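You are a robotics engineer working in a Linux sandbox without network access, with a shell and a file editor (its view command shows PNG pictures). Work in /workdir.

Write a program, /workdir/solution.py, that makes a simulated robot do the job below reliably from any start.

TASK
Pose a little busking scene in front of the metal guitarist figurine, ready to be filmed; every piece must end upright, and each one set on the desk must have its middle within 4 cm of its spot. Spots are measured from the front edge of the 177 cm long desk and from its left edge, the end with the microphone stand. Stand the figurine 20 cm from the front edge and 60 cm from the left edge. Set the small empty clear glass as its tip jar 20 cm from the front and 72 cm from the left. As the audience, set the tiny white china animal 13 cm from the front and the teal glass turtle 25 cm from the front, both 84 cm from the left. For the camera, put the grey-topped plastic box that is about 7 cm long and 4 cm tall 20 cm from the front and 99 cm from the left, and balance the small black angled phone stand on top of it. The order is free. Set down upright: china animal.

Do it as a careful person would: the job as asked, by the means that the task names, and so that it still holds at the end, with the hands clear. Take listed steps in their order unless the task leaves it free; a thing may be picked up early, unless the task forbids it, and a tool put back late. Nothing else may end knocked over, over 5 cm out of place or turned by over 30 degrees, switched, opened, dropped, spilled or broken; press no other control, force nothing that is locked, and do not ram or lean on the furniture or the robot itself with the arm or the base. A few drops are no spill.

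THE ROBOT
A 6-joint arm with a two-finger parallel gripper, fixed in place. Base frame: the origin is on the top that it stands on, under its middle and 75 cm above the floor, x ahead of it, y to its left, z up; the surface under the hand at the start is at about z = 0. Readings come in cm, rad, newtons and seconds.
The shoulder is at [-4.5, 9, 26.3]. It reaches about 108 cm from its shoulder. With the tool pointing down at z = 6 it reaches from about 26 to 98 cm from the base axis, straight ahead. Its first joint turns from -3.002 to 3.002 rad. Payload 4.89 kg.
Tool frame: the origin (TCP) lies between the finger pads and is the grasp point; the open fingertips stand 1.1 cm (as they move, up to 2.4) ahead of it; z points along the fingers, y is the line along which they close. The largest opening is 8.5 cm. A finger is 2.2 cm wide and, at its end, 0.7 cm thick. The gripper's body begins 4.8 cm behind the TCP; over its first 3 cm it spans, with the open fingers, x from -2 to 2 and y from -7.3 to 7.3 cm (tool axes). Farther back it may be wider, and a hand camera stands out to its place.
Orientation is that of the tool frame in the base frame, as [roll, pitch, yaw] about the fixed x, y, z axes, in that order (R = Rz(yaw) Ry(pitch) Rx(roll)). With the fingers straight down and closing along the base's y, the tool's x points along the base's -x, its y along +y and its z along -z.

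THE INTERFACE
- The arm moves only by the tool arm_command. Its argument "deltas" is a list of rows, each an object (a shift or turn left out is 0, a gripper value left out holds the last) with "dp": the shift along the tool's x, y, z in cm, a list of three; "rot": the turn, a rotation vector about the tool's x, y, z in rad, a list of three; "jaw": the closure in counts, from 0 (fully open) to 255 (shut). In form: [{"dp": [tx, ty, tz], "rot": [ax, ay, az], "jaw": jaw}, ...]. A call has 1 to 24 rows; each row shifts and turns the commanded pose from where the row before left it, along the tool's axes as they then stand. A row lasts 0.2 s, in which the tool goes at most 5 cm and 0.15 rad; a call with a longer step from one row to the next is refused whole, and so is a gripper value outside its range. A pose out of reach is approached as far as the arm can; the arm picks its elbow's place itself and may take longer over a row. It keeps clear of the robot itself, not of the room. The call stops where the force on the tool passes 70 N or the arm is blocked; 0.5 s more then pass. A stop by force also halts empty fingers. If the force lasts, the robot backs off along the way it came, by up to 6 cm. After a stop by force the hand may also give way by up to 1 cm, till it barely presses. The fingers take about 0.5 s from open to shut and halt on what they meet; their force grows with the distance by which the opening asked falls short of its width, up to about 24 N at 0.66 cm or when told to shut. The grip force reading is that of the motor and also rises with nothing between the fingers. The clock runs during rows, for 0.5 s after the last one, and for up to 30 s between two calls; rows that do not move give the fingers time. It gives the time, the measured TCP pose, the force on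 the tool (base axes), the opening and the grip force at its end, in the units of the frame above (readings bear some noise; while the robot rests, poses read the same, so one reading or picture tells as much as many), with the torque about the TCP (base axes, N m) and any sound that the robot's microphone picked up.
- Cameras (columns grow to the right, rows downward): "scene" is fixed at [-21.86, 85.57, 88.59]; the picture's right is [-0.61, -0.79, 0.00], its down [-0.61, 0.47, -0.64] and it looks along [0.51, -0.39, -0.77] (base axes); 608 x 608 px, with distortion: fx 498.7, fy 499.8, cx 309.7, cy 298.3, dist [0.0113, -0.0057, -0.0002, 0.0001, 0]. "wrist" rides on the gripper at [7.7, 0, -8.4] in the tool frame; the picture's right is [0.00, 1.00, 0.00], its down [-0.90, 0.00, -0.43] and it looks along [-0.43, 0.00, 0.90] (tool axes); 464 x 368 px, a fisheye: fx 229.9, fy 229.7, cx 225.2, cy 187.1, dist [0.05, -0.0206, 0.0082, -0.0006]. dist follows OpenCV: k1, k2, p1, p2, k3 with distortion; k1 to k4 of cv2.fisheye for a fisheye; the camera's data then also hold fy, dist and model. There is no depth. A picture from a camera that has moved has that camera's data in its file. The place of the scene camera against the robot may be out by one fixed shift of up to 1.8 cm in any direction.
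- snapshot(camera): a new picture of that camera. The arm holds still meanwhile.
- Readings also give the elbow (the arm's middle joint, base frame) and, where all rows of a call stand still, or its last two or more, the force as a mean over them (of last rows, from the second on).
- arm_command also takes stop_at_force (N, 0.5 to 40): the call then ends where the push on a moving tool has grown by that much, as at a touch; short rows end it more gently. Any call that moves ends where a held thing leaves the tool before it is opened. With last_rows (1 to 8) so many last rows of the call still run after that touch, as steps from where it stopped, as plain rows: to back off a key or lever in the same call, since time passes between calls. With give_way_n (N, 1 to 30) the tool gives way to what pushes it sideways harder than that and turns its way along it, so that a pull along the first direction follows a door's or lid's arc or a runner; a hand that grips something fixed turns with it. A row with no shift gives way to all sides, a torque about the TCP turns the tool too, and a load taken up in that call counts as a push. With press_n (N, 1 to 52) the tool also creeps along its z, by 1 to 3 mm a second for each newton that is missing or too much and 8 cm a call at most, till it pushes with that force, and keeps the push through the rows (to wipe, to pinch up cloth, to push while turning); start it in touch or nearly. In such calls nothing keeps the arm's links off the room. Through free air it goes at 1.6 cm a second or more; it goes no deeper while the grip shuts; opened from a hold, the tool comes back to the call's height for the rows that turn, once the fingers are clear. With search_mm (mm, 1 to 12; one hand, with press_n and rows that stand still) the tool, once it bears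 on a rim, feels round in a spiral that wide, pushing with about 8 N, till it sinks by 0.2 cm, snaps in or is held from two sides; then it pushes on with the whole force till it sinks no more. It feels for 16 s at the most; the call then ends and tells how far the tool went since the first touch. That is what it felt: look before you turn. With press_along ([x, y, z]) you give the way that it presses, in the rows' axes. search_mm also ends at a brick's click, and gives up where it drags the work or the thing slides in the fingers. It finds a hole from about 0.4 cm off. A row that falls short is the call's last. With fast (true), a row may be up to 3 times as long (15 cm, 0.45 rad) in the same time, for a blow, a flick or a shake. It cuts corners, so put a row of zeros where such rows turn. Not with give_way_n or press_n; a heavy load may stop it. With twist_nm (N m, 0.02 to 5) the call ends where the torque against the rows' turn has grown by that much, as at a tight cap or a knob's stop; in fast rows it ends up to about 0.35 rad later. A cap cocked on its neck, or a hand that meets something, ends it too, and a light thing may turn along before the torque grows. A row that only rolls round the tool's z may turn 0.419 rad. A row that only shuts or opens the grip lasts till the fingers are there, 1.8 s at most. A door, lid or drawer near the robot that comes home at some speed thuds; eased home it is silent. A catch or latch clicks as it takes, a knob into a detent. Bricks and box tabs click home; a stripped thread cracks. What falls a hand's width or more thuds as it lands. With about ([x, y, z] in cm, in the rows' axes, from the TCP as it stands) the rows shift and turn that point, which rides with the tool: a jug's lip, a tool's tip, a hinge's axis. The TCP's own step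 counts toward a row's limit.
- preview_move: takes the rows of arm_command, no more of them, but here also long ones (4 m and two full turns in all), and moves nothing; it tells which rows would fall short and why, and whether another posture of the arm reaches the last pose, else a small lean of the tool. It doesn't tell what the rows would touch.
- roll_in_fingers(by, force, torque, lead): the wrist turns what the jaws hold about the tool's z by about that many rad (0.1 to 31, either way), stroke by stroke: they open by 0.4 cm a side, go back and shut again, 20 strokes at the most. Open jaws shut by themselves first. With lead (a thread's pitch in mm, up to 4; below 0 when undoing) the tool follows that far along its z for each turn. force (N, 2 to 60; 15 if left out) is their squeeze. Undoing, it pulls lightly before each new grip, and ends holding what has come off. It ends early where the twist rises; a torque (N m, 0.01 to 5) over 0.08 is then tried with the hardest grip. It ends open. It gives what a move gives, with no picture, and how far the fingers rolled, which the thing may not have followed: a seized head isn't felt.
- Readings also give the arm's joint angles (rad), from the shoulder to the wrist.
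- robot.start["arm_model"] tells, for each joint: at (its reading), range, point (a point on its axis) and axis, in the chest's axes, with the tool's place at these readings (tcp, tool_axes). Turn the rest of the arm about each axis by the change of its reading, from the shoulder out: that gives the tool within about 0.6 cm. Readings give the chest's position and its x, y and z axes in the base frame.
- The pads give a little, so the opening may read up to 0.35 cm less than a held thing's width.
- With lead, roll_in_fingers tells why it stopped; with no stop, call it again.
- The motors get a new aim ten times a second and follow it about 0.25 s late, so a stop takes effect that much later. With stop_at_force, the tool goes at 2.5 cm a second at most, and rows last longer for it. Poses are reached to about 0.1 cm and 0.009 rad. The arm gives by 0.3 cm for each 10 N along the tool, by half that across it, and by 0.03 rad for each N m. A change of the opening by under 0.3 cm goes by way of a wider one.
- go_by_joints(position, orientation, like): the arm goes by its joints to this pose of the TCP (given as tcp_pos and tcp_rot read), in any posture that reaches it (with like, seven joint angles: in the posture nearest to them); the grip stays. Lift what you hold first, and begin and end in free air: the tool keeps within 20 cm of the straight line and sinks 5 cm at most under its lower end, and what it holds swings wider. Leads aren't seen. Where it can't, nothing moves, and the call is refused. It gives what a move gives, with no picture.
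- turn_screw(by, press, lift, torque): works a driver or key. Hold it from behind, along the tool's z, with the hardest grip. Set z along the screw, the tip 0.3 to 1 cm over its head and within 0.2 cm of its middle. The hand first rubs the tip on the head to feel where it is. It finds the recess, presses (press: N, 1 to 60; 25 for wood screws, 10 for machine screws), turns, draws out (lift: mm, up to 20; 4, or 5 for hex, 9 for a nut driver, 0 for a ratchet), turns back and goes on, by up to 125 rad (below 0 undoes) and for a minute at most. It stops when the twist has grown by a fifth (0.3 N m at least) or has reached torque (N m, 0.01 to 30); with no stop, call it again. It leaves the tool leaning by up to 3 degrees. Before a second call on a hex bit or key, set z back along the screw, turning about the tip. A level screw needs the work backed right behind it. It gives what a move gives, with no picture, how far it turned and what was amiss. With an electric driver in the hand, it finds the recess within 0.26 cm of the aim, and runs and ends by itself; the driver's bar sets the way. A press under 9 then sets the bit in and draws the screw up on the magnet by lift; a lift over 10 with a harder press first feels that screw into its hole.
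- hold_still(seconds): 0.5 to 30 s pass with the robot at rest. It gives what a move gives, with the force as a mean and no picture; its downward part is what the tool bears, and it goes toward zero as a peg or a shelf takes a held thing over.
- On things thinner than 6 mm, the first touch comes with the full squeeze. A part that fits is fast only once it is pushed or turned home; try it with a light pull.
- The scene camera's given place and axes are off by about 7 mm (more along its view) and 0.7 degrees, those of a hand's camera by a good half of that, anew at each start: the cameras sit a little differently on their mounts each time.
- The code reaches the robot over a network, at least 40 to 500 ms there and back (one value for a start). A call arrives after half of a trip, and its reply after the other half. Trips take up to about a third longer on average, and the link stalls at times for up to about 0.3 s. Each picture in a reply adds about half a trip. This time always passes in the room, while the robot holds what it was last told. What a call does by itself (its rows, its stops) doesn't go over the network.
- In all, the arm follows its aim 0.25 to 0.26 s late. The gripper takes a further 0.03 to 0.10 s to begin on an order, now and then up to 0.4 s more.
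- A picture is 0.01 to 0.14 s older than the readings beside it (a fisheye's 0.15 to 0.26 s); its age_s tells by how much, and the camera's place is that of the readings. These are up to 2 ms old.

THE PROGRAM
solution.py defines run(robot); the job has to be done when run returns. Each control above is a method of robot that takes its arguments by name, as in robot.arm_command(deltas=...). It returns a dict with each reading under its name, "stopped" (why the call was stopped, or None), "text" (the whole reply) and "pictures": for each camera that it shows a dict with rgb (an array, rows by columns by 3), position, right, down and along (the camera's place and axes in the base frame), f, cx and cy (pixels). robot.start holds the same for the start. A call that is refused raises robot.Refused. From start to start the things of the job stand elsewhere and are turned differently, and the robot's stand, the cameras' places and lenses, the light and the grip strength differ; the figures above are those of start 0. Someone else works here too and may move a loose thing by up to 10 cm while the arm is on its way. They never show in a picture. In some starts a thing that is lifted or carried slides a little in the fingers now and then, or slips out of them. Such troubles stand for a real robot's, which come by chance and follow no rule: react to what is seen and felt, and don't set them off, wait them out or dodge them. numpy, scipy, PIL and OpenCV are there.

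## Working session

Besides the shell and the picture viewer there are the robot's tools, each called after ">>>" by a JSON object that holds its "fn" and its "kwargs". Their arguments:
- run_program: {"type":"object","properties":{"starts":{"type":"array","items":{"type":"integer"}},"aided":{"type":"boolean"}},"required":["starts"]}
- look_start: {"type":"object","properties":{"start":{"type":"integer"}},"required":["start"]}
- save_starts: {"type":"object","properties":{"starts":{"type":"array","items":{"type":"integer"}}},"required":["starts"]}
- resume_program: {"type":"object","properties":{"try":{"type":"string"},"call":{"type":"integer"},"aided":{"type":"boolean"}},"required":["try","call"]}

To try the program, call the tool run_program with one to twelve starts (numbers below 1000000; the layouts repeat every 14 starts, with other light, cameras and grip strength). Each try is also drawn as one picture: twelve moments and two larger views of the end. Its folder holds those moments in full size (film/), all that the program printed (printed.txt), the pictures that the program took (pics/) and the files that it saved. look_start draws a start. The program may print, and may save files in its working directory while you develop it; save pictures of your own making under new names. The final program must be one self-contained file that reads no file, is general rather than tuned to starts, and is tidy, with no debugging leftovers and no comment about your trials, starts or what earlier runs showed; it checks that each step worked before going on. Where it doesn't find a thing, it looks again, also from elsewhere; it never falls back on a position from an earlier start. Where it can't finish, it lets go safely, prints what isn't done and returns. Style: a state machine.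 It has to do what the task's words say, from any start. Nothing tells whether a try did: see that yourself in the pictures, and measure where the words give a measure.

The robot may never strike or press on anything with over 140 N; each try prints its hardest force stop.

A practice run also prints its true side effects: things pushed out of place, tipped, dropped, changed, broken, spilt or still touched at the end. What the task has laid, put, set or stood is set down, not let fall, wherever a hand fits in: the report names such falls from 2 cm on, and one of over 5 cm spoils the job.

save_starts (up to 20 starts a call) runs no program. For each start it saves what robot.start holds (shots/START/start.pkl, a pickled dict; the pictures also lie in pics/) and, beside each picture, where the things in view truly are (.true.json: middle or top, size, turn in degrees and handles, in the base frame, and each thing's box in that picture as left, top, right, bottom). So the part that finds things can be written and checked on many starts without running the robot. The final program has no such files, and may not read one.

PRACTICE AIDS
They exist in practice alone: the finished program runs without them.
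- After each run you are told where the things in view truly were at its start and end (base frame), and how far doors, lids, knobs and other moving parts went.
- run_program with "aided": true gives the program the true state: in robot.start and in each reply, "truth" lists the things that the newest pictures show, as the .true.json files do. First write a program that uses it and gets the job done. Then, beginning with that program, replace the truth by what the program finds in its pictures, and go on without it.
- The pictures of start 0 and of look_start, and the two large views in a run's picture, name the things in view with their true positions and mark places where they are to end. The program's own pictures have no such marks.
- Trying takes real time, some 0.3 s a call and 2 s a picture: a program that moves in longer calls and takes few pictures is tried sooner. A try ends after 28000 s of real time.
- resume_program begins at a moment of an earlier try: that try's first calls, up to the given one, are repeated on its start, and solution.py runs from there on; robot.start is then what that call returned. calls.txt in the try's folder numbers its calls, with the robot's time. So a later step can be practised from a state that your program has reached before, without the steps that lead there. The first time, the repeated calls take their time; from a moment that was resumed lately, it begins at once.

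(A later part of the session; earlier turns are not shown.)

```bash
cd /workdir; cat src/70_plan.py src/80_scene.py
```

```text
# ---------------------------------------------------------------- keeping clear


class Obstacles:
    """Points of the room's surfaces over a level floor, and the ways between them."""

    def __init__(self, arm, points, floor=0.0):
        self.arm, self.floor = arm, floor
        self.tree = cKDTree(points)

    def gaps(self, poses, balls, cap):
        """For each pose and ball, how near it comes to a point; anything beyond the cap counts as the cap."""
        centres, gaps = apply(poses, balls[:, :3]), np.empty(poses.shape[:-2] + (len(balls),))
        for radius in np.unique(balls[:, 3]):
            same = balls[:, 3] == radius
            gaps[..., same] = self.tree.query(centres[..., same, :], distance_upper_bound=cap + radius)[0] - radius
        return np.minimum(gaps, cap)

    def distance(self, poses, balls, cap):
        return self.gaps(poses, balls, cap).min(-1)

    def over_floor(self, poses, balls):
        return (apply(poses, balls[:, :3])[..., 2] - balls[:, 3]).min(-1) - self.floor

    def pushed(self, poses, width, opening):
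        """How far the fingers would push what is in their way as they move in to poses close together."""
        near = self.tree.data[self.tree.query_ball_point(place(poses).mean(0), opening / 2 + 3)]
        x, y, z = np.moveaxis(apply(np.linalg.inv(poses), near), -1, 0)
        hit = (np.abs(x) < 1.1) & (np.abs(y) > width / 2) & (np.abs(y) < opening / 2 + 0.7)
        return np.where(hit, tip_ahead(opening) - z, 0).max(-1, initial=0)

    def clearance(self, poses, balls, cap):
        """The same for the balls and the arm's links together; far below zero where the arm cannot go."""
        _, allowed, links = self.arm.posture(poses)
        found = self.tree.query(links, distance_upper_bound=cap + LINK_RADIUS)[0]
        beside_links = np.minimum(found, links[..., 2]).min(-1) - LINK_RADIUS
        return np.where(allowed, np.minimum(self.distance(poses, balls, cap), beside_links), -9.0)

    def way_up(self, pose, balls):
        """Small steps, each to the roomiest place, till a load is off its support and clear of its neighbours."""
        steps = -0.5 * tool_pose(0 * Z, *lattice(range(0, 360, 30), range(0, 76, 15)).T)[:, :3, 2]
        poses, room, height = [pose], 0.0, 0.0
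        while len(poses) < 16 and (height < LIFT or room < 1.2):
            ways = steps[steps[:, 2] > 0.35 * (height < LIFT)]
            gaps = self.gaps(shift(ways) @ poses[-1], balls, 1.5)
            best = np.argmin(((1.5 - gaps) ** 6).sum(1) - 0.1 * ways[:, 2])
            poses.append(shift(ways[best]) @ poses[-1])
            room, height = gaps[best].min(), height + ways[best, 2]
        return np.array(poses)

    def route(self, start, end, balls, margin, detours=True):
        """Straight legs that keep the margin, or near their ends the room that there is; None if there are none."""
        def room(poses):
            return np.minimum(self.clearance(poses, balls, margin), 2 * self.over_floor(poses, balls))

        ends = np.stack([start, end])
        at_ends = np.maximum(room(ends), -0.5) - 0.15

        def leg(a, b):
            poses = self.arm.line(a, b)
            if poses is None:
                return None
            apart = np.linalg.norm(place(poses)[:, None] - place(ends), axis=-1)
            needed = np.minimum((at_ends + 0.12 * apart).min(1), margin)
            return poses if all(np.all(room(poses[k::3]) >= needed[k::3]) for k in (1, 2, 3)) else None

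        def ways_out(pose):
            ways = []
            for back in (0 * Z, -4 * pose[:3, 2], -8 * pose[:3, 2], -6 * Y, -14 * Y, 5 * Z - 6 * Y):
                first = leg(pose, shift(back) @ pose)
                for rise in (0, 2, 4.5, 8, 12, 18, 26) if first is not None else ():
                    second = leg(first[-1], shift(rise * Z) @ first[-1])
                    if second is None:
                        break
                    ways.append(([first, second], np.linalg.norm(back) + rise + 2 * bool(rise) + 2 * back.any()))
            return ways

        direct = leg(start, end)
        if direct is not None:
            return [direct]
        pairs = sorted(product(ways_out(start), ways_out(end)), key=lambda pair: pair[0][1] + pair[1][1]
                       + np.linalg.norm(place(pair[0][0][1][-1] - pair[1][0][1][-1])))
        for (out, _), (back, _) in pairs[:120] + pairs[120::6]:
            across = leg(out[1][-1], back[1][-1])
            if across is not None:
                return [poses for poses in (*out, across, back[1][::-1], back[0][::-1])
                        if not np.allclose(poses[0], poses[-1])]
        for heading in range(0, 360, 90) if detours else ():
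            hub = tool_pose(OPEN_AIR, heading)
            halves = [self.route(a, b, balls, margin, False) for a, b in ((start, hub), (hub, end))]
            if None not in halves:
                return halves[0] + halves[1]
        return None

    def viewpoints(self, eye, target, balls):
        """Tool poses that put the camera at the eye and the target well in its picture, the handiest first."""
        heading, lean = lattice(range(0, 360, 15), range(-60, 61, 10)).T
        poses = tool_pose(0 * Z, heading, lean)
        poses = shift(eye - poses[:, :3, :3] @ CAMERA_PLACE) @ poses
        off = np.degrees(np.arccos((poses[:, :3, :3] @ BEST_SIGHT @ unit(target - eye)).clip(-1, 1)))
        poses, off = poses[off < 28], off[off < 28]
        room = np.minimum(self.clearance(poses, balls, 5), self.over_floor(poses, balls))
        travel = np.abs(self.arm.posture(poses)[0] - self.arm.posture(self.arm.aim)[0])[:, 3:].sum(1)
        order = np.argsort((off / 12) ** 2 + travel + (5 - room) ** 2)
        return poses[order[room[order] > 2]]


@dataclass
class Plan:
    """How a thing is taken and where it is put."""
    grasp: np.ndarray           # the tool in the thing's frame
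    pick: np.ndarray
    put: np.ndarray
    load: np.ndarray            # the hand and the thing as balls in the tool frame
    width: float
    opening: float
    sag: float = 0.0            # how far the thing is taken to have slid down in the fingers


def cramped(obstacles, poses, thing, width):
    """The cost of moving the fingers in and closing them at each pose; inf where there is no room.

    Stereo maps things a little too fat, so the fingers may graze the map to get a good hold of a tiny thing."""
    wide, narrow = hand_balls(thing.opening_for(width)), hand_balls(width)
    cost = np.where(obstacles.over_floor(poses, narrow) > 0.03, 0.0, np.inf)
    for back, balls in ((0, wide), (0, narrow), (1.2, wide), (2.5, wide), (4.5, wide), (STANDOFF, wide)):
        padded = balls + np.outer(np.where(balls[:, 2] < -3, 0.4, -0.2 * thing.tiny), [0, 0, 0, 1])
        left = np.isfinite(cost)
        room = obstacles.clearance(poses[left] @ shift(-back * Z), padded, 1.6)
        tightness = 10 * np.minimum(room - 0.8, 0) ** 2 + (1.6 - room)
        cost[left] = np.where(room > -0.35, np.maximum(cost[left], tightness), np.inf)
    x_up, y_up, z_up = poses[:, 2, :3].T
    close = np.flatnonzero(np.isfinite(cost) & (cost > 3))
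    if len(close):
        cost[close] += 10 * z_up[close] ** 2 * obstacles.pushed(poses[close], width, thing.opening_for(width))
    return cost + 4 * np.minimum(x_up, 0) ** 2 + 30 * y_up ** 2 + 2 * (1 + z_up)


def plans_for(thing, goals, goal_costs, at_pick, at_put):
    """Ways to take the thing and put it at one of the goals, the roomiest first."""
    body = thinned(thing.points, 0.8)
    body = np.c_[body, np.full(len(body), 0.2)]
    room = at_put.distance(shift(LIFT * Z) @ goals, body, 1.5)
    goals, goal_costs = goals[room > 0.3], (goal_costs + 5 * (1.5 - room) ** 2)[room > 0.3]
    goals, goal_costs = goals[np.argsort(goal_costs)[:100]], np.sort(goal_costs)[:100]
    if len(goals) == 0:
        return
    picks, widths, costs = thing.grasps()
    grasps = np.linalg.inv(thing.pose) @ picks
    for width in np.unique(widths):
        same = np.flatnonzero(widths == width)
        puts = goals[0] @ grasps[same]
        costs[same] += cramped(at_pick, picks[same], thing, width) + 30 * puts[:, 2, 1] ** 2
        costs[same[at_put.over_floor(puts, hand_balls(width)) < 0.03]] = np.inf
    order, options = np.argsort(costs)[:np.isfinite(costs).sum()], []
    for index in order[:16].tolist() + order[16:400:12].tolist():
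        puts = goals @ grasps[index]
        if options and costs[index] > min(options)[0] + 2:
            break
        rolled = np.abs(at_put.arm.posture(puts)[0] - at_put.arm.posture(picks[index])[0])[:, 5]
        totals = costs[index] + goal_costs + cramped(at_put, puts, thing, widths[index]) + 0.3 * rolled
        options += [(totals[best], index, best) for best in np.argsort(totals)[:3] if np.isfinite(totals[best])]
    for _, index, best in sorted(options)[:8]:
        grasp, width = grasps[index], widths[index]
        load = np.vstack([hand_balls(width), np.c_[apply(np.linalg.inv(grasp), body[:, :3]), body[:, 3]]])
        yield Plan(grasp, picks[index], goals[best] @ grasp, load, width, thing.opening_for(width))


# ---------------------------------------------------------------- what is known of the room


class Scene:
    """The pictures so far, the room's surfaces and the places of the things."""

    def __init__(self, arm):
        self.arm, self.things = arm, things_of_the_job()
        self.views, self.mount, self.surfaces = [], np.eye(4), np.empty((0, 3))
        self.desk = None

    def named(self, name):
        return next(thing for thing in self.things if thing.name == name)

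    def known(self, but=None):
        return [thing for thing in self.things if thing.pose is not None and thing is not but]

    def picture(self):
        shown = self.arm.robot.snapshot(camera="wrist")["pictures"]["wrist"]
        self.views.append(View(shown, self.arm.frame @ self.arm.pose, self.arm.opening))
        self.pose_views()
        return self.views[-1]

    def pose_views(self):
        for view in self.views:
            view.pose = np.linalg.inv(self.arm.frame) @ view.reported @ self.mount

    def calibrate(self):
        self.mount = mount_error(self.views[:40])
        self.pose_views()

    def adopt_frame(self, frame):
        self.arm.adopt_frame(frame)
        self.pose_views()

    def front_frame(self, under_hand):
        """A frame with x along the desk's front edge, which is the long edge near the robot's stand."""
        base = self.arm.base
        self.desk = desk_tone(self.views, base, under_hand)
        normal, distance, length = longest_edge(
            self.views, self.desk, under_hand - 100, under_hand + 100, np.arange(0, 360, 0.5), base, (3, 30))
        return shift(base + distance * normal) @ turn(Z, heading_of(normal) + 90) if length > 30 else None

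    def corner_frame(self):
        """The frame of the desk's front left corner, from the frame of its front edge."""
        base = self.arm.base
        self.desk = desk_tone(self.views, base, base * X - 100 * X + 10 * Y)
        normal, distance, length = longest_edge(
            self.views, self.desk, (-DESK_LENGTH, -8), (0, 8), np.arange(267, 273, 0.1), base, (3, 30), 0.25)
        _, left, depth = longest_edge(
            self.views, self.desk, (-DESK_LENGTH, 1), (0, 26), [heading_of(normal) - 90], base, (40, DESK_LENGTH), 0.25)
        frame = shift(base + distance * normal) @ turn(Z, heading_of(normal) + 90) @ shift(-left * X)
        return frame if length > 30 and depth > 8 else None

    def scan(self, views, nearest, cell, wanted):
        """Maps a part of the room anew, all but the things whose places are known."""
        points = scanned_surfaces([view.without(self.known()) for view in views], nearest, cell,
                                  lambda found: wanted(found) & (found[:, 2] > 0.9))
        self.surfaces = np.vstack([self.surfaces[~wanted(self.surfaces)], points[points[:, 2] > 1.3]])

    def drop_specks(self, thing):
        """Stereo makes up small specks beside a thing that has been painted out."""
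        raised = self.surfaces[:, 2] > thing.support + 0.8
        near = np.flatnonzero(raised & (cKDTree(thing.surface).query(self.surfaces)[0] < 3))
        counts = cKDTree(self.surfaces[raised]).query_ball_point(self.surfaces[near], 1.5, return_length=True)
        self.surfaces = np.delete(self.surfaces, near[counts < 45], 0)

    @property
    def shelf(self):
        """The height at which most of the raised surfaces lie."""
        return np.argmax(np.bincount(np.rint(self.surfaces[self.surfaces[:, 2] > 18, 2]).astype(int), minlength=1))

    def tall_parts(self):
        """What stands well above the shelf, such as a plain screen, is taken to go on upward unseen."""
        tall = thinned(self.surfaces[self.surfaces[:, 2] > self.shelf + 8.5], 1.0)
        tall = tall[cKDTree(tall).query(tall, 5)[0][:, -1] < 2.2]
        return thinned(np.vstack([tall + rise * Z for rise in range(1, 32)]), 1.0)

    def obstacles(self, but=None, floor=0.0):
        """All that the hand must avoid; a floor stands in for the mapped surfaces up to its height."""
        points = [self.surfaces[self.surfaces[:, 2] > floor + 0.8], self.tall_parts()]
        if floor > 10:
            low = points[0][points[0][:, 2] < floor + 4]
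            points += [low[low[:, 2] > floor + 0.8 + drop] - drop * Z for drop in np.arange(0.5, 3.2, 0.5)]
        points += [apply(thing.last_pose if thing.pose is None else thing.pose, thing.points) for thing in self.things
                   if thing is not but and not (thing.pose is None and thing.last_pose is None)]
        return Obstacles(self.arm, np.vstack(points), floor)

    def lose(self, thing, pose=None):
        thing.last_pose = thing.pose if pose is None else pose
        thing.pose, thing.studied = None, False

    def find(self, thing, views, near=None, reach=0.0):
        """Looks for a thing within reach of a place, or else all over the desk and the shelf."""
        low, high, levels = (20, 0), (self.arm.base[0] - 8, 90 if thing.shelved else 55), [0]
        if near is not None:
            low, high = near[:2] - reach, near[:2] + reach
        if thing.shelved and (near is None or near[2] > 10):
            levels = [self.shelf + 0.6] + [0] * (near is None)
        box = self.named("box")
        if thing.name == "phone stand" and box.upright and near is not None:
            levels.append(box.height)
        fits = likely_poses(thing, views, self.desk, self.known(thing), low, high, levels,
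                            near is not None and thing.topples)
        if fits and fits[0][0] > SURE:
            thing.pose = fits[0][1]
        elif thing.pose is not None:
            self.lose(thing)

    def unchanged(self, view, target=None, held=None):
        """Whether all that a picture shows near the hand is where it was. What is not has to be found anew.

        Glare and shade can hide a thing from one picture, so only the first two misses of each thing count."""
        gone = []
        for thing in self.known(held):
            sighting = Sighting(thing, [view], thing.centre, self.desk, self.known(thing))
            if np.linalg.norm(thing.centre - place(view.pose)) > 32 or sighting.matches(thing.pose)[2, 0] < 0.5:
                continue
            pose = sighting.fitted(thing.pose, (0, 1), 0.3)
            leeway = 0.7 if thing is target else 1.5
            if sighting.quality(pose) < thing.glimpse or np.linalg.norm(place(pose - thing.pose)) > leeway:
                thing.alarms += 1
                gone += [thing] * (thing.alarms <= 2)
            elif thing is target and sighting.quality(pose) > 0.6:
                thing.pose = pose
        for thing in gone:
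            self.lose(thing)
        return not gone

    def is_placed(self, thing):
        if not thing.upright:
            return False
        if thing.name == "phone stand":
            box = self.named("box")
            return (self.is_placed(box) and abs(thing.support - box.height) < 1
                    and np.linalg.norm((thing.centre - box.centre)[:2]) < 1.8)
        return thing.support < 1 and np.linalg.norm(thing.centre[:2] - thing.spot) < 2.8

    def goals(self, thing):
        """Poses in which the thing would count as placed, and their costs."""
        if thing.name == "phone stand":
            return self.named("box").pose @ shift(self.named("box").height * Z) @ turn(Z, [0, 180]), np.zeros(2)
        offsets = np.vstack([0 * Z, toward(np.arange(0, 360, 60)), 2 * toward(np.arange(30, 390, 60))])
        return self.resting(thing, np.eye(4), offsets + (*thing.spot, 0), 2 * np.linalg.norm(offsets, axis=1), 10)

    def parking(self, thing):
        """Poses on the desk away from all spots, standing or lying as the thing now does, and their costs."""
        places = lattice(np.arange(44, 112, 4), np.arange(8, 40, 4), [0])
        places = places[cKDTree([other.spot for other in self.things]).query(places[:, :2])[0] > 10]
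        room = self.obstacles(thing).distance(shift(places + 5 * Z), np.zeros((1, 4)), 12)
        return self.resting(thing, thing.pose, places, 0.05 * np.linalg.norm(places - thing.centre, axis=1) - room, 45)

    @staticmethod
    def resting(thing, pose, places, costs, step):
        """The thing, tilted as in the pose, with its middle over each place and turned every way."""
        middle, lowest = apply(pose, [thing.middle])[0], apply(pose, thing.corners)[:, 2].min()
        turned = turn(Z, np.arange(0, 360, step)) @ shift((-middle[0], -middle[1], -lowest)) @ pose
        return (shift(places)[:, None] @ turned).reshape(-1, 4, 4), np.repeat(costs, len(turned))
```

```bash
cd /workdir; cat src/50_things.py src/55_sight.py
```

```text
# ---------------------------------------------------------------- the things


def egg(centre, radii, lowest=-90):
    """Corners on an ellipsoid, from the given latitude up."""
    angles = np.radians(lattice(np.arange(0, 360, 24), np.linspace(lowest, 90, 8)))
    ring = np.cos(angles[:, 1])
    sphere = np.c_[ring * np.cos(angles[:, 0]), ring * np.sin(angles[:, 0]), np.sin(angles[:, 1])]
    return np.unique(sphere.round(6), axis=0) * radii + centre


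def block(low, high):
    return lattice(*zip(low, high))


def rod(start, end, radius):
    return np.vstack([point + radius * np.vstack([np.eye(3), -np.eye(3)]) for point in (start, end)])


def hoop(radius, z):
    return radius * toward(np.arange(0, 360, 15)) + z * Z


def coolness(tones):
    return tones[..., 2] - tones[..., 1]


def looks_metal(beside, _):
    return np.maximum(ramp(coolness(beside), 0.05, 0.14), ramp(beside[..., 0], -0.15, -0.45))


def looks_clear(beside, _):
    return ramp(coolness(beside), 0.015, 0.075) * ramp(np.abs(beside[..., 0]), 0.5, 0.25)


def looks_grey(beside, overall):
    return ramp(coolness(beside), 0.07, 0.17) * ramp(beside[..., 0], -0.2, 0.2) * ramp(overall[..., 1], -0.3, -0.22)


def looks_black(beside, overall):
    return ramp(beside[..., 0], -0.3, -0.7) * ramp(overall[..., 1], 0.3, 0.1)


def looks_teal(_, overall):
    return ramp(overall[..., 1], -0.15, -0.27) * ramp(np.abs(overall[..., 2] - 0.1), 0.3, 0.15)


def looks_white(_, overall):
    return (ramp(overall[..., 0], -0.5, 0.0) * ramp(coolness(overall), 0.09, 0.155)
            * ramp(overall[..., 1], -0.28, -0.2))


def pad_contacts(points):
    """Where closing pads meet points that are given from between the fingertips, for each of many hands.

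    Gives the middle, the width and the fault of the grip: contacts that are askew, or at the edges of the pads."""
    x, y, z = np.moveaxis(points, -1, 0)
    within, sides = np.minimum(1.1 - np.abs(x), -z), np.array([y, -y])
    most, reach, least = (np.where(within > margin, sides, -9).max(-1) for margin in (-0.2, 0, 0.25))
    weights = np.exp(np.where(within > 0, sides - reach[..., None], -9) / 0.06)
    across, along, inside = (dot(weights, values) / weights.sum(-1) for values in (x, z, within))
    width, doubt = reach.sum(0), (most - least).max(0)
    skew = np.hypot(across[0] - across[1], along[0] - along[1]) / np.maximum(width, 0.1)
    fault = 4 * doubt + 5 * skew ** 2 + 3 * np.maximum(0.5 - inside, 0).sum(0)
    return (reach[0] - reach[1]) / 2, width, np.where((doubt < 0.45) & (skew < 0.9), fault, np.inf)


@dataclass(eq=False)
class Thing:
    """A thing of the job. Its frame has z up when it stands, with the origin in the face that it stands on."""
    name: str
    spot: tuple                 # cm from the desk's left and front edge
    parts: list                 # the corners of its convex parts
    look: object                # how much tones are its own, from how they differ from the desk beside and overall
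    blobs: list                 # heights and radii of the patches of its colour, as seen from above
    pinches: list               # points that go between the pads
    closings: tuple             # headings along which the fingers may close
    depths: tuple               # how far the fingertips may pass the pinch
    play: float = 2.2           # by how much the fingers are wider than the thing on their way in
    squeeze: float = 1.0        # by how much they are asked to close further than its width
    middle: tuple = (0, 0, 0)
    face: list = None           # the parts that have its colour, where not all do
    symmetry: int = 360         # the turn after which it looks the same
    shelved: bool = False       # whether it may also be on the shelf
    topples: bool = True        # whether it can rest on its side
    glimpse: float = 0.33       # the share of its outline that must show in one passing look
    pose: np.ndarray = None     # None while it is not known where the thing is
    last_pose: np.ndarray = None
    tries: int = 0
    alarms: int = 0             # how often a passing look has missed it
    studied: bool = False
    failed: tuple = ()          # the grasps that did not work

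    @cached_property
    def corners(self):
        return np.vstack(self.parts)

    @cached_property
    def points(self):
        shares = lattice(range(19), range(19))
        shares = np.c_[shares, 18 - shares.sum(1)][shares.sum(1) <= 18] / 18
        return thinned(np.vstack([(shares @ part[ConvexHull(part).simplices]).reshape(-1, 3)
                                  for part in self.parts]), min(0.4, self.height / 12))

    @cached_property
    def height(self):
        return self.corners[:, 2].max()

    @property
    def tiny(self):
        return self.height < 3

    @cached_property
    def heart(self):
        return self.points.mean(0)

    @cached_property
    def radius(self):
        return np.linalg.norm(self.corners - self.heart, axis=1).max()

    @cached_property
    def rests(self):
        """The turns that lay it on one of the sides on which it can rest."""
        tilt, spin = lattice(range(30, 181, 5), range(0, 360, 5)).T
        turns = turn(Y, tilt) @ turn(Z, spin)
        ups = turns[:, 2, :3]
        heights = ((self.heart - self.corners) @ ups.T).max(0)
        rests = []
        for index in np.argsort(heights):
            near = ups @ ups[index] > np.cos(np.radians(20))
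            if heights[index] <= heights[near].min() and not near[rests].any() and ups[index, 2] < 0.8:
                rests.append(index)
        return turns[rests]

    def grasps(self):
        """Tool poses that hold the thing as it now stands or lies, the widths that they hold, and their costs."""
        pinches, closings, depths = self.pinches, self.closings, self.depths
        if not self.upright:
            pinches, closings, depths = [*pinches, self.heart], range(0, 180, 6), (0.55, *depths)
        closing, lean = lattice(closings, range(-60, 61, 5 if self.shelved else 15)).T
        turns, found = tool_pose(0 * Z, heading_of(self.pose[:3, 1]) + closing, lean), []
        lowest, surface = self.support + 0.08 + 1.1 * np.abs(turns[:, 2, 0]), self.surface
        for (rank, pinch), depth, aside in product(enumerate(apply(self.pose, pinches)), set(depths),
                                                   np.linspace(-0.66, 0.66, 7) if self.tiny else (0,)):
            tips = shift(pinch) @ turns @ shift((aside, 0, depth))
            short = np.maximum(lowest - place(tips)[:, 2], 0) / -turns[:, 2, 2]
            tips = tips @ shift(np.outer(-short, Z))
            middle, width, fault = pad_contacts(apply(np.linalg.inv(tips), surface))
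            good = np.isfinite(fault) & (depth - short > min(depths) - 0.17) & (width > 0.6) & (width < 7.5)
            poses = tips[good] @ shift(np.outer(middle[good], Y) - np.outer(tip_ahead(width[good]), Z))
            costs = 0.3 * rank + 3 * (max(depths) - depth + short) + 3 * aside ** 2 + fault + width
            found += [(poses @ turn(Z, flip), width[good].round(1), costs[good]) for flip in (0, 180)]
        poses, widths, costs = map(np.concatenate, zip(*found))
        for failed in self.failed:
            costs += 2 * (dot(poses[:, :3, :3], (self.pose @ failed)[:3, :3]).sum(-1) > 2.95)
        return poses, widths, costs

    def opening_for(self, width):
        return min(round(width + self.play, 1), FULL_OPENING)

    @property
    def upright(self):
        return self.pose is not None and self.pose[2, 2] > 0.95

    @property
    def surface(self):
        return apply(self.pose, self.points)

    @property
    def support(self):
        """The height of what it rests on."""
        lowest = apply(self.pose, self.corners)[:, 2].min()
        return lowest if lowest > 1 else 0.0

    @property
    def centre(self):
        return apply(self.pose, [np.add(self.middle, self.height / 2 * Z)])[0]


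def things_of_the_job():
    any_way = range(0, 180, 15)
    box = Thing(
        "box", (99, 20), look=looks_grey, blobs=[(4.1, 2.9)], symmetry=180, topples=False,
        parts=[block((-3.3, -2.4, 0), (3.3, 2.4, 4.1))], face=[block((-3.3, -2.4, 3.9), (3.3, 2.4, 4.1))],
        pinches=[(0, 0, 2.6)], closings=(90,), depths=(1.0, 1.6))
    stand = Thing(
        "phone stand", (99, 20), look=looks_black, blobs=[(1.5, 2.3)],
        parts=[block((-2.2, -2, 0), (2.3, 2, 0.4)), block((2.0, -2, 0), (2.3, 2, 1.45)),
               np.vstack([block((0.4, -2, 0.4), (0.7, 2, 0.4)), block((-1.8, -2, 6.5), (-1.5, 2, 6.5))]),
               np.vstack([block((-2.2, -1.4, 0.4), (0.4, 1.4, 0.4)), block((-1.1, -1.4, 4.7), (-1, 1.4, 4.7))])],
        pinches=[(-0.6, 0, 3.8)], closings=(90,), depths=(1.2, 1.9))
    figurine = Thing(
        "guitarist figurine", (60, 20), middle=(0.7, -0.3, 0), look=looks_metal, blobs=[(0.3, 2.8), (16.3, 1.4)],
        parts=[block((-3.2, -2.2, 0), (3.1, 2.1, 0.3)), egg((0.2, -0.1, 16.1), 1.05),
               egg((0.2, -0.1, 16.9), (1.4, 1.4, 0.8), 0), rod((0.5, -0.3, 15.3), (1.4, 0, 8.2), 0.45),
               rod((0.9, 0.1, 8.7), (1.1, 0.4, 0.5), 0.4), rod((1.9, 0.1, 8.7), (-1.9, 0.1, 1.0), 0.25),
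               rod((0.1, 0.1, 14.1), (-2.2, -0.6, 12.3), 0.25), rod((-2.4, -0.9, 11.8), (-2.3, -1.4, 9.6), 0.25),
               rod((1.2, 0, 14.4), (5, -0.6, 12.3), 0.35), rod((-1.4, -1.1, 7.7), (6.2, -1.3, 14.2), 0.25),
               rod((-3.8, -1.0, 7.6), (0.8, -1.6, 8.4), 0.25), rod((-1.25, -0.8, 4.2), (0.4, -1.3, 9.2), 0.6)],
        pinches=[(0.2, -0.1, 16.8)], closings=any_way, depths=(2.3,), play=2.7)
    glass = Thing(
        "glass", (72, 20), look=looks_clear, blobs=[(1.8, 2.2)], symmetry=15,
        parts=[np.vstack([hoop(1.8, 0), hoop(2.4, 3.6)])],
        pinches=[(0, 0, 3.2)], closings=any_way, depths=(1.5, 2.2))
    turtle = Thing(
        "turtle", (84, 25), middle=(0.6, 0, 0), look=looks_teal, blobs=[(2.0, 4.0)], shelved=True, topples=False,
        parts=[egg((0, 0, 0.6), (4.9, 3.5, 4.6), 0), egg((5.85, 0, 1.9), (1.4, 0.8, 0.9))]
        + [egg((x, y, 0.6), (0.8, 0.7, 0.6)) for x in (-3.6, 3.6) for y in (-3.25, 3.25)],
        pinches=[(x, 0, 0.9) for x in (0, -0.4, 0.4)], closings=(90,), depths=(0.1, 0.35, 0.8), squeeze=2.3)
    animal = Thing(
        "china animal", (84, 13), look=looks_white, blobs=[(1.2, 1.0)], shelved=True,
        parts=[egg((-0.66, -0.12, 2.05), (0.82, 0.71, 0.66)), egg((-0.38, 0.02, 0.94), (0.75, 0.74, 0.92)),
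               egg((-1.05, -0.44, 0.39), 0.38), egg((0.52, -0.44, 0.49), 0.49), egg((1.03, 0.02, 0.57), 0.3),
               egg((0.27, -0.42, 1.3), 0.28), egg((-0.93, 0.35, 2.56), 0.25), egg((-0.3, -0.45, 1.98), 0.26)],
        pinches=[(-0.66, -0.12, 2.05)], closings=range(0, 180, 6), depths=(0.75, 0.9, 1.05), play=0.9, squeeze=0.45,
        glimpse=0.13)
    return [box, stand, figurine, glass, turtle, animal]


# ---------------------------------------------------------------- finding things in pictures


def likeness(thing, view, points, cell, desk):
    """How much the view looks like the thing at a grid of points, and whether it shows them."""
    tones, seen = view.sample(view.tones, points)
    tones = tones - desk.astype(np.float32)
    bare = np.float32(seen & (np.linalg.norm(tones[..., 1:], axis=-1) < 0.09))
    window = (int(13 / cell), int(13 / cell))
    ground = cv2.blur(tones * bare[..., None], window) / (cv2.blur(bare, window)[..., None] + 0.01)
    return np.float32(thing.look(tones - ground, tones)), seen


def better_part(values, counted):
    """The mean of the better two thirds of the counted values, since a thing is often hidden from some views."""
    ranked = -np.sort(np.where(counted, -values, np.inf), axis=0)
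    share = np.maximum(np.ceil(counted.sum(0) * 2 / 3), min(len(values), 2))
    taken = np.isfinite(ranked) & (np.arange(len(values)).reshape((-1,) + (1,) * (values.ndim - 1)) < share)
    return np.where(taken, ranked, 0).sum(0) / share


def blob_places(thing, views, desk, low, high, level, cell=0.4):
    """Places on a level where the views agree on patches of the thing's colour and size, with their strengths."""
    xs, ys = np.arange(low[0], high[0], cell), np.arange(low[1], high[1], cell)
    floor, strength = lattice(xs, ys, [level]).reshape(len(xs), len(ys), 3), 0.0
    for height, radius in thing.blobs:
        alike, seen = map(np.array, zip(*[likeness(thing, view, floor + height * Z, cell, desk) for view in views]))
        inner, outer = ([cv2.GaussianBlur(layer, None, size * radius / cell) for layer in alike]
                        for size in (0.45, 1.3))
        strength += better_part(np.array(inner) - outer, seen) / len(thing.blobs)
    peaks = (strength == ndimage.maximum_filter(strength, int(3 / cell))) & (strength > 0.05)
    return list(zip(strength[peaks], floor[peaks]))


class Patch:
    """A view redrawn round one place, on a square that faces the camera."""

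    SIZE = 96

    def __init__(self, view, thing, centre, desk, others):
        self.eye, self.cell = place(view.pose), (2.6 * thing.radius + 3) / self.SIZE
        self.distance, along = np.linalg.norm(centre - self.eye), unit(centre - self.eye)
        right = unit(np.cross(view.pose[:3, 1], along))
        self.axes = np.array([right, np.cross(along, right), along]).T
        offsets = (np.dstack(np.meshgrid(range(self.SIZE), range(self.SIZE))) - self.SIZE / 2) * self.cell
        self.alike, seen = likeness(thing, view, centre + offsets @ self.axes.T[:2], self.cell, desk)
        for other in others:
            if other.height > thing.height or np.linalg.norm(other.centre - self.eye) < self.distance:
                seen &= cv2.dilate(self.drawn(other.parts, other.pose), np.ones((3, 3))) == 0
        self.seen, self.band = np.float32(seen), min(0.3 * thing.radius, 0.6) / self.cell
        self.cover = cv2.GaussianBlur(self.seen, None, self.band) + 1e-3

    def drawn(self, parts, pose):
        mask = np.zeros((self.SIZE, self.SIZE), np.uint8)
        local = (apply(pose, np.vstack(parts)) - self.eye) @ self.axes
        pixels = local[:, :2] * self.distance / self.cell / np.maximum(local[:, 2:], 2.0) + self.SIZE / 2
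        for corners in np.split(np.int32(16 * pixels.clip(-900, 900)), np.cumsum([len(part) for part in parts[:-1]])):
            if len(corners):
                cv2.fillConvexPoly(mask, cv2.convexHull(corners), 1, shift=4)
        return mask

    def match(self, parts, pose):
        """How much of the outline is in sight, how much of that shows, and the seen share of the shape."""
        whole = self.drawn(parts, pose)
        mask = whole * self.seen
        weights = mask - self.seen * cv2.GaussianBlur(mask, None, self.band) / self.cover
        return np.vdot(weights, mask), np.vdot(weights, self.alike), mask.sum() / (whole.sum() + 1.0)


class Sighting:
    """What some views show of a thing at about one place."""

    def __init__(self, thing, views, centre, desk, others):
        self.thing = thing
        near = sorted(views, key=lambda view: np.linalg.norm(place(view.pose) - centre))
        shown = [view for view in near if view.sample(view.usable, centre[None, None])[1].all() or len(views) == 1]
        self.patches = [Patch(view, thing, centre, desk, others) for view in shown[:8]]

    def matches(self, pose):
        return np.reshape([patch.match(self.thing.face or self.thing.parts, pose) for patch in self.patches], (-1, 3)).T

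    def merit(self, pose):
        outline, shown, _ = self.matches(pose)
        return np.sum(shown / np.sqrt(np.maximum(outline, 0) + 5))

    def quality(self, pose):
        """The share of the outline that the views show: near 1 for the thing itself in its true pose."""
        outline, shown, share = self.matches(pose)
        return float(better_part(shown / (outline + 1), share > max(0.5 * share.max(), 0.1))) if self.patches else 0.0

    def fitted(self, pose, freedoms, step=0.6):
        """The best pose near this one, by ever smaller steps; of shifts x, y, z and turns x, y, z only the free."""
        best, moves = self.merit(pose), np.vstack([np.eye(6)[list(freedoms)], -np.eye(6)[list(freedoms)]])
        for _ in range(40):
            before = best
            for move in step * moves:
                centre = apply(pose, [self.thing.heart])[0]
                trial = shift(centre + move[:3]) @ turn(move[3:], 90 / self.thing.radius) @ shift(-centre) @ pose
                merit = self.merit(trial)
                if merit > best:
                    best, pose = merit, trial
            step = step / 2 if best == before else step
            if step < 0.03:
                break
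        return pose

    def best_of(self, turns, centre, freedoms, counts):
        """The best fit that starts from some unlike ones of these turns; each round is about the best centre so far."""
        fits = []
        for count in counts:
            poses, starts = shift(centre) @ turns @ shift(-self.thing.heart), []
            for pose in sorted(poses, key=self.merit, reverse=True):
                if len(starts) < count and all(np.vdot(pose[:3, :3], start[:3, :3]) < 2.7 for start in starts):
                    starts.append(pose)
            fits += [self.fitted(pose, freedoms) for pose in starts]
            centre = apply(max(fits, key=self.merit), [self.thing.heart])[0]
        return max(fits, key=self.merit)


def likely_poses(thing, views, desk, others, low, high, levels, may_lie):
    """The thing's likeliest poses within a part of the room, each with its quality, the best first."""
    feet = [foot for level in levels for _, foot in sorted(blob_places(thing, views, desk, low, high, level),
                                                           key=lambda found: -found[0])[:4]]
    fits, spins = [], turn(Z, np.arange(0, thing.symmetry, 20))
    for foot in feet:
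        if all(np.linalg.norm(foot - place(other.pose)) > 2.5 for other in others):
            centre = foot + thing.heart[2] * Z
            sighting = Sighting(thing, views, centre, desk, others)
            freedoms = [0, 1] + [2] * bool(foot[2] > 10) + [5] * (thing.symmetry > 15)
            pose = sighting.best_of(spins, centre, freedoms, (2,))
            if sighting.quality(pose) > 0.6 * SURE:
                pose = sighting.best_of(spins, apply(pose, [thing.heart])[0], freedoms, (6,))
            fits.append((sighting.quality(pose), pose, sighting))
    fits.sort(key=lambda fit: -fit[0])
    for index, (_, pose, sighting) in enumerate(fits[:2] if may_lie and fits and fits[0][0] < 0.75 else []):
        turns = (turn(Z, np.arange(0, 360, 20))[:, None] @ thing.rests).reshape(-1, 4, 4)
        lying = sighting.best_of(turns, apply(pose, [thing.heart])[0], range(6), (3, 6))
        hovering = np.abs(apply(lying, thing.corners)[:, 2].min() - levels).min()
        if (lying[2, 2] < 0.9 and hovering < 1.5 and sighting.merit(lying) > 1.06 * sighting.merit(pose)
                and sighting.quality(lying) > 1.2 * SURE):
            fits[index] = (sighting.quality(lying), lying, sighting)
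    return sorted((fit[:2] for fit in fits), key=lambda fit: -fit[0])
```

```bash
cd /workdir; cat src/30_camera.py src/40_stereo.py src/45_desk.py; cat dev/log.py; cat dev/w6.py; cat ev.sh build.sh
```

```text
# ---------------------------------------------------------------- the wrist camera


def tones_of(rgb):
    """Brightness, redness and blueness as logarithms, so that light and shade leave the last two alone."""
    red, green, blue = np.moveaxis(np.log(np.float32(rgb) + 12), -1, 0)
    return np.stack([(red + 2 * green + blue) / 4, red - green, blue - green], -1)


class View:
    """One picture of the wrist camera. Its pose has the picture's right, down and along as its axes."""

    def __init__(self, picture, tool, opening):
        self.rgb = np.ascontiguousarray(picture["rgb"], np.uint8)
        self.tones = tones_of(self.rgb)
        self.focal = np.array([picture["f"], picture["fy"]])
        self.centre = np.array([picture["cx"], picture["cy"]])
        self.bending = np.r_[np.array(picture["dist"])[::-1], 1.0]
        self.reported = shift(picture["position"])
        axes = np.array([picture["right"], picture["down"], picture["along"]]).T
        self.reported[:3, :3] = Rotation.from_matrix(axes).as_matrix()
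        self.pose = self.reported
        self.usable = self.unblocked(tool, opening)

    def project(self, points):
        local = (points - place(self.pose)) @ self.pose[:3, :3]
        aside = np.hypot(local[..., 0], local[..., 1]) + 1e-9
        angle = np.minimum(np.arctan2(aside, local[..., 2]), 1.5)
        scale = angle * np.polyval(self.bending, angle * angle) / aside
        return local[..., :2] * scale[..., None] * self.focal + self.centre

    def rays(self, pixels):
        flat = (pixels - self.centre) / self.focal
        angle = radius = np.hypot(flat[..., :1], flat[..., 1:]) + 1e-9
        for _ in range(8):
            angle = radius / np.polyval(self.bending, angle * angle)
        return np.concatenate([flat / radius * np.sin(angle), np.cos(angle)], -1) @ self.pose[:3, :3].T

    def unblocked(self, tool, opening):
        """1 where the picture shows the room, 0 where it shows the hand or the rim of the lens."""
        mask = np.zeros(self.rgb.shape[:2], np.uint8)
        cv2.circle(mask, self.centre.astype(int).tolist(), int(1.1 * self.focal[0]), 1, -1)
        balls = hand_balls(round(min(max(opening, 0.0), FULL_OPENING), 1))
        balls = balls[balls[:, 2] > -10]
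        centres = apply(tool, balls[:, :3])
        sizes = (balls[:, 3] + 0.3) / np.linalg.norm(centres - place(self.pose), axis=1) * self.focal[0] + 4
        for pixel, size in zip(self.project(centres), sizes):
            cv2.circle(mask, pixel.astype(int).tolist(), int(size), 0, -1)
        lower = mask[len(mask) // 2:]
        lower[:] = np.minimum.accumulate(lower, axis=0)
        lower[-len(lower) // 3:] = 0
        return mask

    def sample(self, image, points):
        """The image where the points, given in rows and columns, appear; and whether they appear."""
        pixels = self.project(points).astype(np.float32)
        return (cv2.remap(image, pixels, None, cv2.INTER_LINEAR, borderMode=cv2.BORDER_REPLICATE),
                cv2.remap(self.usable, pixels, None, cv2.INTER_NEAREST) > 0)

    def without(self, things):
        """This view with the things painted out, so that stereo maps only what is round them."""
        view, mask = copy(self), np.zeros_like(self.usable)
        for thing in things:
            for part in thing.parts:
                cv2.fillConvexPoly(mask, cv2.convexHull(np.int32(self.project(apply(thing.pose, part)))), 1)
        mask = cv2.dilate(mask, cv2.getStructuringElement(cv2.MORPH_ELLIPSE, (9, 9))) & self.usable
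        view.rgb, view.usable = cv2.inpaint(self.rgb, mask, 3, cv2.INPAINT_TELEA), self.usable - mask
        return view


def mount_error(views):
    """How the camera sits on its mount: the one correction that makes rays to the same features meet."""
    finder, matcher, features, matches = cv2.SIFT_create(1200, contrastThreshold=0.02), cv2.BFMatcher(), [], []
    for view in views:
        keys, marks = finder.detectAndCompute(cv2.cvtColor(view.rgb, cv2.COLOR_RGB2GRAY), view.usable)
        if len(keys) > 10:
            rays = view.rays(np.array([key.pt for key in keys]) - 0.25) @ view.pose[:3, :3]
            features.append((view.reported, rays, marks))
    for (i, (pose_a, rays_a, marks_a)), (j, (pose_b, rays_b, marks_b)) in combinations(enumerate(features), 2):
        if 4 < np.linalg.norm(place(pose_a) - place(pose_b)) < 50:
            matches += [(i, j, *rays_a[best.queryIdx], *rays_b[best.trainIdx])
                        for best, second in matcher.knnMatch(marks_a, marks_b, k=2)
                        if best.distance < 0.75 * second.distance]
    poses, matches = np.array([feature[0] for feature in features]), np.array(matches).reshape(-1, 8)

    def correction(x):
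        return shift(x[:3]) @ turn(x[3:], 1.0)

    def misses(x):
        a, b = (poses @ correction(x))[matches[:, :2].T.astype(int)]
        ray_a, ray_b = dot(a[:, :3, :3], matches[:, None, 2:5]), dot(b[:, :3, :3], matches[:, None, 5:])
        across_a, across_b = np.cross(ray_a, place(a) - place(b)), np.cross(ray_b, place(a) - place(b))
        return views[0].focal[0] * dot(across_a, ray_b) / np.sqrt(dot(across_a, across_a) + dot(across_b, across_b))

    matches = matches[np.abs(misses(np.zeros(6))) < 8]
    return correction(least_squares(lambda x: np.r_[misses(x), x], np.zeros(6), loss="cauchy", f_scale=0.4).x)


# ---------------------------------------------------------------- surfaces by stereo


class StereoPair:
    """Distances from two views, both redrawn so that each row is a plane through the two cameras."""

    PER_RADIAN, COLUMNS, ROWS = 240.0, 540, 420

    def __init__(self, first, second, nearest):
        way = place(second.pose) - place(first.pose)
        base, ahead = np.linalg.norm(way), sum(view.pose[:3, :3] @ [0, -0.2, 1] for view in (first, second))
        down = unit(np.cross(ahead, way))
        self.eye, self.axes = place(first.pose), np.array([unit(way), down, np.cross(unit(way), down)]).T
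        reach = 16 * int(self.PER_RADIAN * base / nearest / 16 + 1)
        along, around = np.meshgrid((np.arange(-reach, self.COLUMNS) - self.COLUMNS / 2) / self.PER_RADIAN,
                                    (np.arange(self.ROWS) - self.ROWS / 2) / self.PER_RADIAN)
        rays = np.dstack([np.sin(along), np.cos(along) * np.sin(around), np.cos(along) * np.cos(around)]) @ self.axes.T
        (left, seen_left), (right, seen_right) = [view.sample(view.rgb, place(view.pose) + rays)
                                                  for view in (first, second)]
        matcher = cv2.StereoSGBM_create(0, reach, 3, P1=200, P2=1600, disp12MaxDiff=1, uniquenessRatio=12,
                                        speckleWindowSize=40, speckleRange=1, mode=cv2.STEREO_SGBM_MODE_HH4)
        offset = matcher.compute(left, right) / 16.0
        partner = (np.arange(offset.shape[1]) - offset).astype(int).clip(0, offset.shape[1] - 1)
        good = (offset > 8) & seen_left & np.take_along_axis(seen_right, partner, 1)
        parallax = np.maximum(offset, 1) / self.PER_RADIAN
        distance = np.where(good, base * np.cos(along - parallax) / np.sin(parallax), np.nan)
        self.distance = distance[:, reach:].astype(np.float32)
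        self.points = (self.eye + rays * distance[..., None])[distance < 4 * nearest].astype(np.float32)

    def gaps(self, points):
        """How far behind each point this pair sees a surface; nan where it sees none."""
        x, y, z = ((points - self.eye) @ self.axes).T
        column = np.rint(np.arctan2(x, np.hypot(y, z)) * self.PER_RADIAN + self.COLUMNS / 2).astype(int)
        row = np.rint(np.arctan2(y, z) * self.PER_RADIAN + self.ROWS / 2).astype(int)
        inside = (column >= 0) & (column < self.COLUMNS) & (row >= 0) & (row < self.ROWS)
        return np.where(inside, self.distance[row * inside, column * inside] - np.sqrt(x * x + y * y + z * z), np.nan)


def scanned_surfaces(views, nearest, cell, wanted):
    """The wanted points of surfaces on which several pairs of the views agree."""
    pairs = [StereoPair(a, b, nearest) for a, b in combinations(views, 2)
             if 0.35 < np.linalg.norm(place(a.pose) - place(b.pose)) / nearest < 1.3
             and a.pose[:3, 2] @ b.pose[:3, 2] > 0.5]
    points = np.vstack([np.empty((0, 3))] + [thinned(pair.points[wanted(pair.points)], cell) for pair in pairs])
    points = thinned(points, cell)
    for _ in range(3):
        agree, through, pull = np.zeros(len(points)), np.zeros(len(points)), np.zeros_like(points)
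        for pair in pairs:
            gaps = pair.gaps(points)
            near = np.abs(gaps) < 2 * cell
            pull[near] += gaps[near, None] * unit(points[near] - pair.eye)
            agree += near
            through += gaps > 2 * cell
        points = (points + pull / np.maximum(agree, 1)[:, None])[(agree >= 3) & (agree > through)]
    return thinned(points, cell)


# ---------------------------------------------------------------- the desk's edges


def desk_picture(views, low, high, cell):
    """Points of the desk's plane, their tones as most views see them, and whether any view does."""
    xs, ys = np.arange(low[0], high[0], cell), np.arange(low[1], high[1], cell)
    ground = lattice(xs, ys, [0]).reshape(len(xs), len(ys), 3)
    tones, seen = map(np.array, zip(*[view.sample(view.tones, ground) for view in views]))
    seen &= [np.linalg.norm(ground - place(view.pose), axis=-1) < 2.2 * place(view.pose)[2] for view in views]
    layers = np.ma.masked_array(tones, np.repeat(~seen[..., None], 3, -1))
    return ground, np.ma.median(layers, axis=0).filled(0), seen.any(0)


def desk_tone(views, base, under_hand):
    """The desk's usual tone, taken from the strip between the robot's stand and the hand."""
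    out = unit(under_hand - base)
    along, across = lattice(spread([22], [np.linalg.norm(under_hand - base) + 4], 0.5)[:, 0], range(-4, 5)).T
    strip = (base + np.outer(along, out) + np.outer(across, np.cross(Z, out)))[None]
    return np.median(np.vstack([tones[seen] for tones, seen in (view.sample(view.tones, strip) for view in views)]), 0)


def longest_edge(views, tone, low, high, headings, origin, reach, cell=0.4):
    """The longest straight line, within reach of an origin, at which the desk's colour ends.

    Gives its outward normal, its distance from the origin and its length."""
    ground, tones, seen = desk_picture(views, low, high, cell)
    strange = np.linalg.norm(cv2.GaussianBlur(tones, None, 0.4 / cell)[..., 1:] - tone[1:], axis=-1)
    strange = cv2.GaussianBlur(ramp(strange, 0.04, 0.1), None, 0.4 / cell)
    slopes = np.stack(np.gradient(strange, cell), -1)
    edgy = ndimage.minimum_filter(seen, int(3 / cell)) & (np.linalg.norm(slopes, axis=-1) > 0.02)
    slopes, points = slopes[edgy], ground[edgy] - origin
    best, count = (X, 0.0, 0.0), int(reach[1] / cell * 4)
    for normal in toward(headings):
        bins = np.rint(points @ normal / cell * 4).astype(int)
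        near = (bins >= reach[0] / cell * 4) & (bins < count)
        sums = np.bincount(bins[near], slopes[near] @ normal[:2], count).astype(float)
        lengths = ndimage.gaussian_filter1d(sums, 1.6 / cell) * 5.6 * cell
        if lengths.max() > best[2]:
            best = (normal, np.argmax(lengths) * cell / 4, lengths.max())
    return best



# ======== dev logging
import pickle, time, sys, traceback
NAMES={'guitarist figurine':'guitarist figurine','small glass':'glass','project box':'box','phone stand':'phone stand','teal glass turtle':'turtle','small china animal':'china animal'}
LOG=dict(views=[],events=[],maps=[]); TRUE={}; RAW={}; CTX=dict(state='',job=None)
def truth_frame(T):
    x=[x for x in T if x['name']=='desk front strip'][0]
    return shift([*x['top'][:2],0])@turn(Z,x['yaw'])@shift([-87,-14.5,0])
def note(*a):
    j=CTX['job']; s='%6.1f %5.0f %-9s '%(j.arm.reading['time'],time.process_time(),CTX['state'])+' '.join(str(np.round(x,2)) if isinstance(x,(np.ndarray,float)) else str(x) for x in a)
    LOG['events'].append(s); open('events.txt','a').write(s+'\n')
def take_truth(T):
    for x in T or []:
        if x['name'] not in NAMES and 'centre' in x and x['name'] in RAW and np.linalg.norm(np.subtract(x['centre'],RAW[x['name']]['centre']))>.4 and CTX['job']: note('OTHER-MOVED',x['name'],place(np.linalg.inv(LOG['F'])@shift(RAW[x['name']]['centre'])),place(np.linalg.inv(LOG['F'])@shift(x['centre'])))
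        RAW[x['name']]=x
        n=NAMES.get(x['name'])
        if n:
            p=shift([*x['centre'][:2],x['foot_top_z'][0]])@turn(Z,x['yaw'])
            if n=='guitarist figurine': p=p@shift([-1.38,.05,0])@turn(Z,23.5)
            if n=='turtle': p=p@shift([-1.1,0,0])
            j=CTX['job']
            if n in TRUE and j and np.linalg.norm(place(p-TRUE[n][0]))>.4 and not (j.thing is not None and j.thing.name==n and j.grip is not None):
                Fi=np.linalg.inv(LOG['F']); note('TRUE-MOVED',n,place(Fi@TRUE[n][0]),place(Fi@p),'tilt',x['tilt'])
            TRUE[n]=(p,x['tilt'])
class Spy:
    def __init__(s,r): s.r=r; s.start=r.start; s.Refused=r.Refused
    def preview_move(s,**k):
        try: o=s.r.preview_move(**k)
        except s.Refused as e: note('preview refused',str(e)[:100]); raise
        if 'would fall short' in o: note('preview short',o['would fall short'][-130:])
        return o
    def hold_still(s,**k): return s.r.hold_still(**k)
    def arm_command(s,**k):
        o=s.r.arm_command(**k); take_truth(o.get('truth'))
        if o['stopped']: note('stopped',o['stopped'][:70],place(np.linalg.inv(CTX['job'].arm.frame)@shift(o['tcp_pos'])),o['wrist_force'],o['opening'])
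        for key in o:
            if key.startswith('out of reach'): note('SHORT',o[key][:120])
        if 'jaw' in k['deltas'][-1]: note('jaw',k['deltas'][-1]['jaw'],o['opening'],o['gripper_force'],o['wrist_force'])
        return o
    def snapshot(s,**k):
        o=s.r.snapshot(**k); take_truth(o.get('truth')); j=CTX['job']; pic=dict(o['pictures']['wrist']); pic['rgb']=cv2.imencode('.png',np.asarray(pic['rgb']))[1]
        LOG['views'].append(dict(pic=pic,tool=j.arm.frame@j.arm.pose,opening=j.arm.opening,state=CTX['state'],thing=j.thing and j.thing.name,true=dict(TRUE),
            shown=[NAMES[x['name']] for x in o.get('truth') or [] if x['name'] in NAMES],belief={t.name:j.arm.frame@t.pose for t in j.scene.known()},frame=j.arm.frame,time=j.arm.reading['time']))
        return o
def wrap(name):
    f=getattr(Job,name)
    def g(self):
        CTX['state']=name
        try: r=f(self)
        except Trouble as e: note('TROUBLE',e); raise
        t=self.thing; extra=[]
        if name in('survey','study'): LOG['maps'].append((name,self.arm.frame,self.scene.surfaces.astype(np.float32)))
        if name=='reach' and r is State.APPROACH:
            p=self.plan; G=p.pick; note('plan pick',place(G),'z',G[:3,2],'x',G[:3,0],'inobj',place(p.grasp),'put',place(p.put),'z',p.put[:3,2])
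        if t is not None and t.pose is not None and t.name in TRUE and name in('reach','approach','study','search','release'):
            T=np.linalg.inv(self.arm.frame)@TRUE[t.name][0]; extra=['err',place(t.pose-T),'yaw',(heading_of(t.pose[:3,0])-heading_of(T[:3,0])+180)%360-180,'tilt',TRUE[t.name][1]]
        if name in('grasp','lift','carry','set_down') and self.plan: extra=['open',self.arm.opening,'F',self.arm.reading['wrist_force'],'at',place(self.arm.pose-(self.plan.pick if name in('grasp','lift') else self.plan.put)),'tilt',TRUE.get(t.name,(0,0))[1]]
        if name!='choose': note('->',r.name,t and t.name,*extra)
        return r
    setattr(Job,name,g)
for _s in State:
    if _s is not State.DONE: wrap(_s.name.lower())
_lp=likely_poses
def likely_poses(thing,views,*a):
    r=_lp(thing,views,*a); note('find',thing.name,len(views),' | '.join('%.2f (%.1f,%.1f,%.1f)%s'%(q,*place(p),'' if p[2,2]>.95 else ' LYING') for q,p in r[:3])); return r
_un=Scene.unchanged
def _unchanged(self,view,target=None,held=None):
    out=[]
    for t in self.known():
        s=Sighting(t,[view],t.centre,self.desk,self.known(t))
        if np.linalg.norm(t.centre-place(view.pose))<32 and s.matches(t.pose)[2,0]>.5:
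            p=s.fitted(t.pose,(0,1),.3); out.append('%s%s %.2f/%.2f'%('*'*(t is held),t.name[:5],s.quality(p),np.linalg.norm(place(p-t.pose))))
    r=_un(self,view,target,held); note('check',r,', '.join(out)); return r
Scene.unchanged=_unchanged
_cf=Scene.corner_frame
def _corner(self):
    f=_cf(self)
    if f is not None and 'F' in LOG: E=np.linalg.inv(LOG['F'])@self.arm.frame@f; note('frame',apply(E,[[60,20,0],[99,20,0]])[:,:2].ravel(),self.desk)
    return f
Scene.corner_frame=_corner
def run(robot):
    if robot.start.get('truth'): LOG['F']=truth_frame(robot.start['truth']); take_truth(robot.start['truth'])
    LOG['start']={k:v for k,v in robot.start.items() if k not in('pictures','text')}
    job=CTX['job']=Job(Spy(robot))
    try: job.run()
    finally:
        LOG['frame']=job.arm.frame; LOG['mount']=job.scene.mount; pickle.dump(LOG,open('log.pkl','wb'))
from lib import *
L,V=loadlog('028_start48'); S=scene_of(L,V); v=V[-1]
for o in S.things: o.pose=v.belief[o.name]
arm=S.arm; arm.aim=v.tool; ob=S.obstacles(); B=hand_balls(8.5); print('tool',place(v.tool),v.tool[:3,:3],'shelf',S.shelf,arm.posture(v.tool)[:2],ob.clearance(v.tool,B,5))
target=S.named('turtle').centre
for off in ((14,-9,25),(0,-9,25),(5,-15,18)):
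    P=ob.viewpoints(target+off,target,B); print(len(P),[ob.route(arm.aim,p,B,2.0) is not None for p in P[:3]],[(heading_of(p[:3,0]).round(),ob.clearance(p,B,5).round(1)) for p in P[:3]])
P=S.surfaces; T=S.tall_parts(); im=np.full((600,900,3),255,np.uint8)
for Q in (P[np.argsort(P[:,2])],):
    col=cv2.applyColorMap(np.uint8(np.clip(Q[:,2]*5,0,255))[:,None],cv2.COLORMAP_JET)[:,0]
    for q,c in zip(Q,col): cv2.circle(im,(int(q[0]*6),int(570-q[1]*6)),1,c.tolist(),-1)
for q in T: cv2.circle(im,(int(q[0]*6),int(570-q[1]*6)),1,(0,0,0),-1)
cv2.imwrite('/workdir/pics/a.png',im)
#!/bin/bash
# ./ev.sh run from to [pattern]
awk -v a=${2:-0} -v b=${3:-99999} '$1>=a && $1<=b' /workdir/runs/$1/events.txt | grep -v "jack plug\|-> GRASP\|-> CARRY\|-> RELEASE\|recover ->\|recover   ->\|-> CHOOSE.*tilt [0-3]$\|-> APPROACH\| jaw \|set_down  stopped" | grep -E "${4:-.}" | sed 's/array//g; s/guitarist //; s/china //; s/phone //; s/  */ /g; s/stopped in row/row/; s/the force on the tool changed by as much as was ask[ed]*/touch/; s/\[ /[/g; s/ \]/]/g; s/ F \[[^]]*\]//; s/inobj \[[^]]*\] //' | cut -c1-150
#!/bin/bash
# ./build.sh [dev files...]  -> solution.py
cd /workdir; cat src/*.py > solution.py; for f in "$@"; do cat dev/$f.py >> solution.py; done; python3 -m py_compile solution.py && wc -l solution.py
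```

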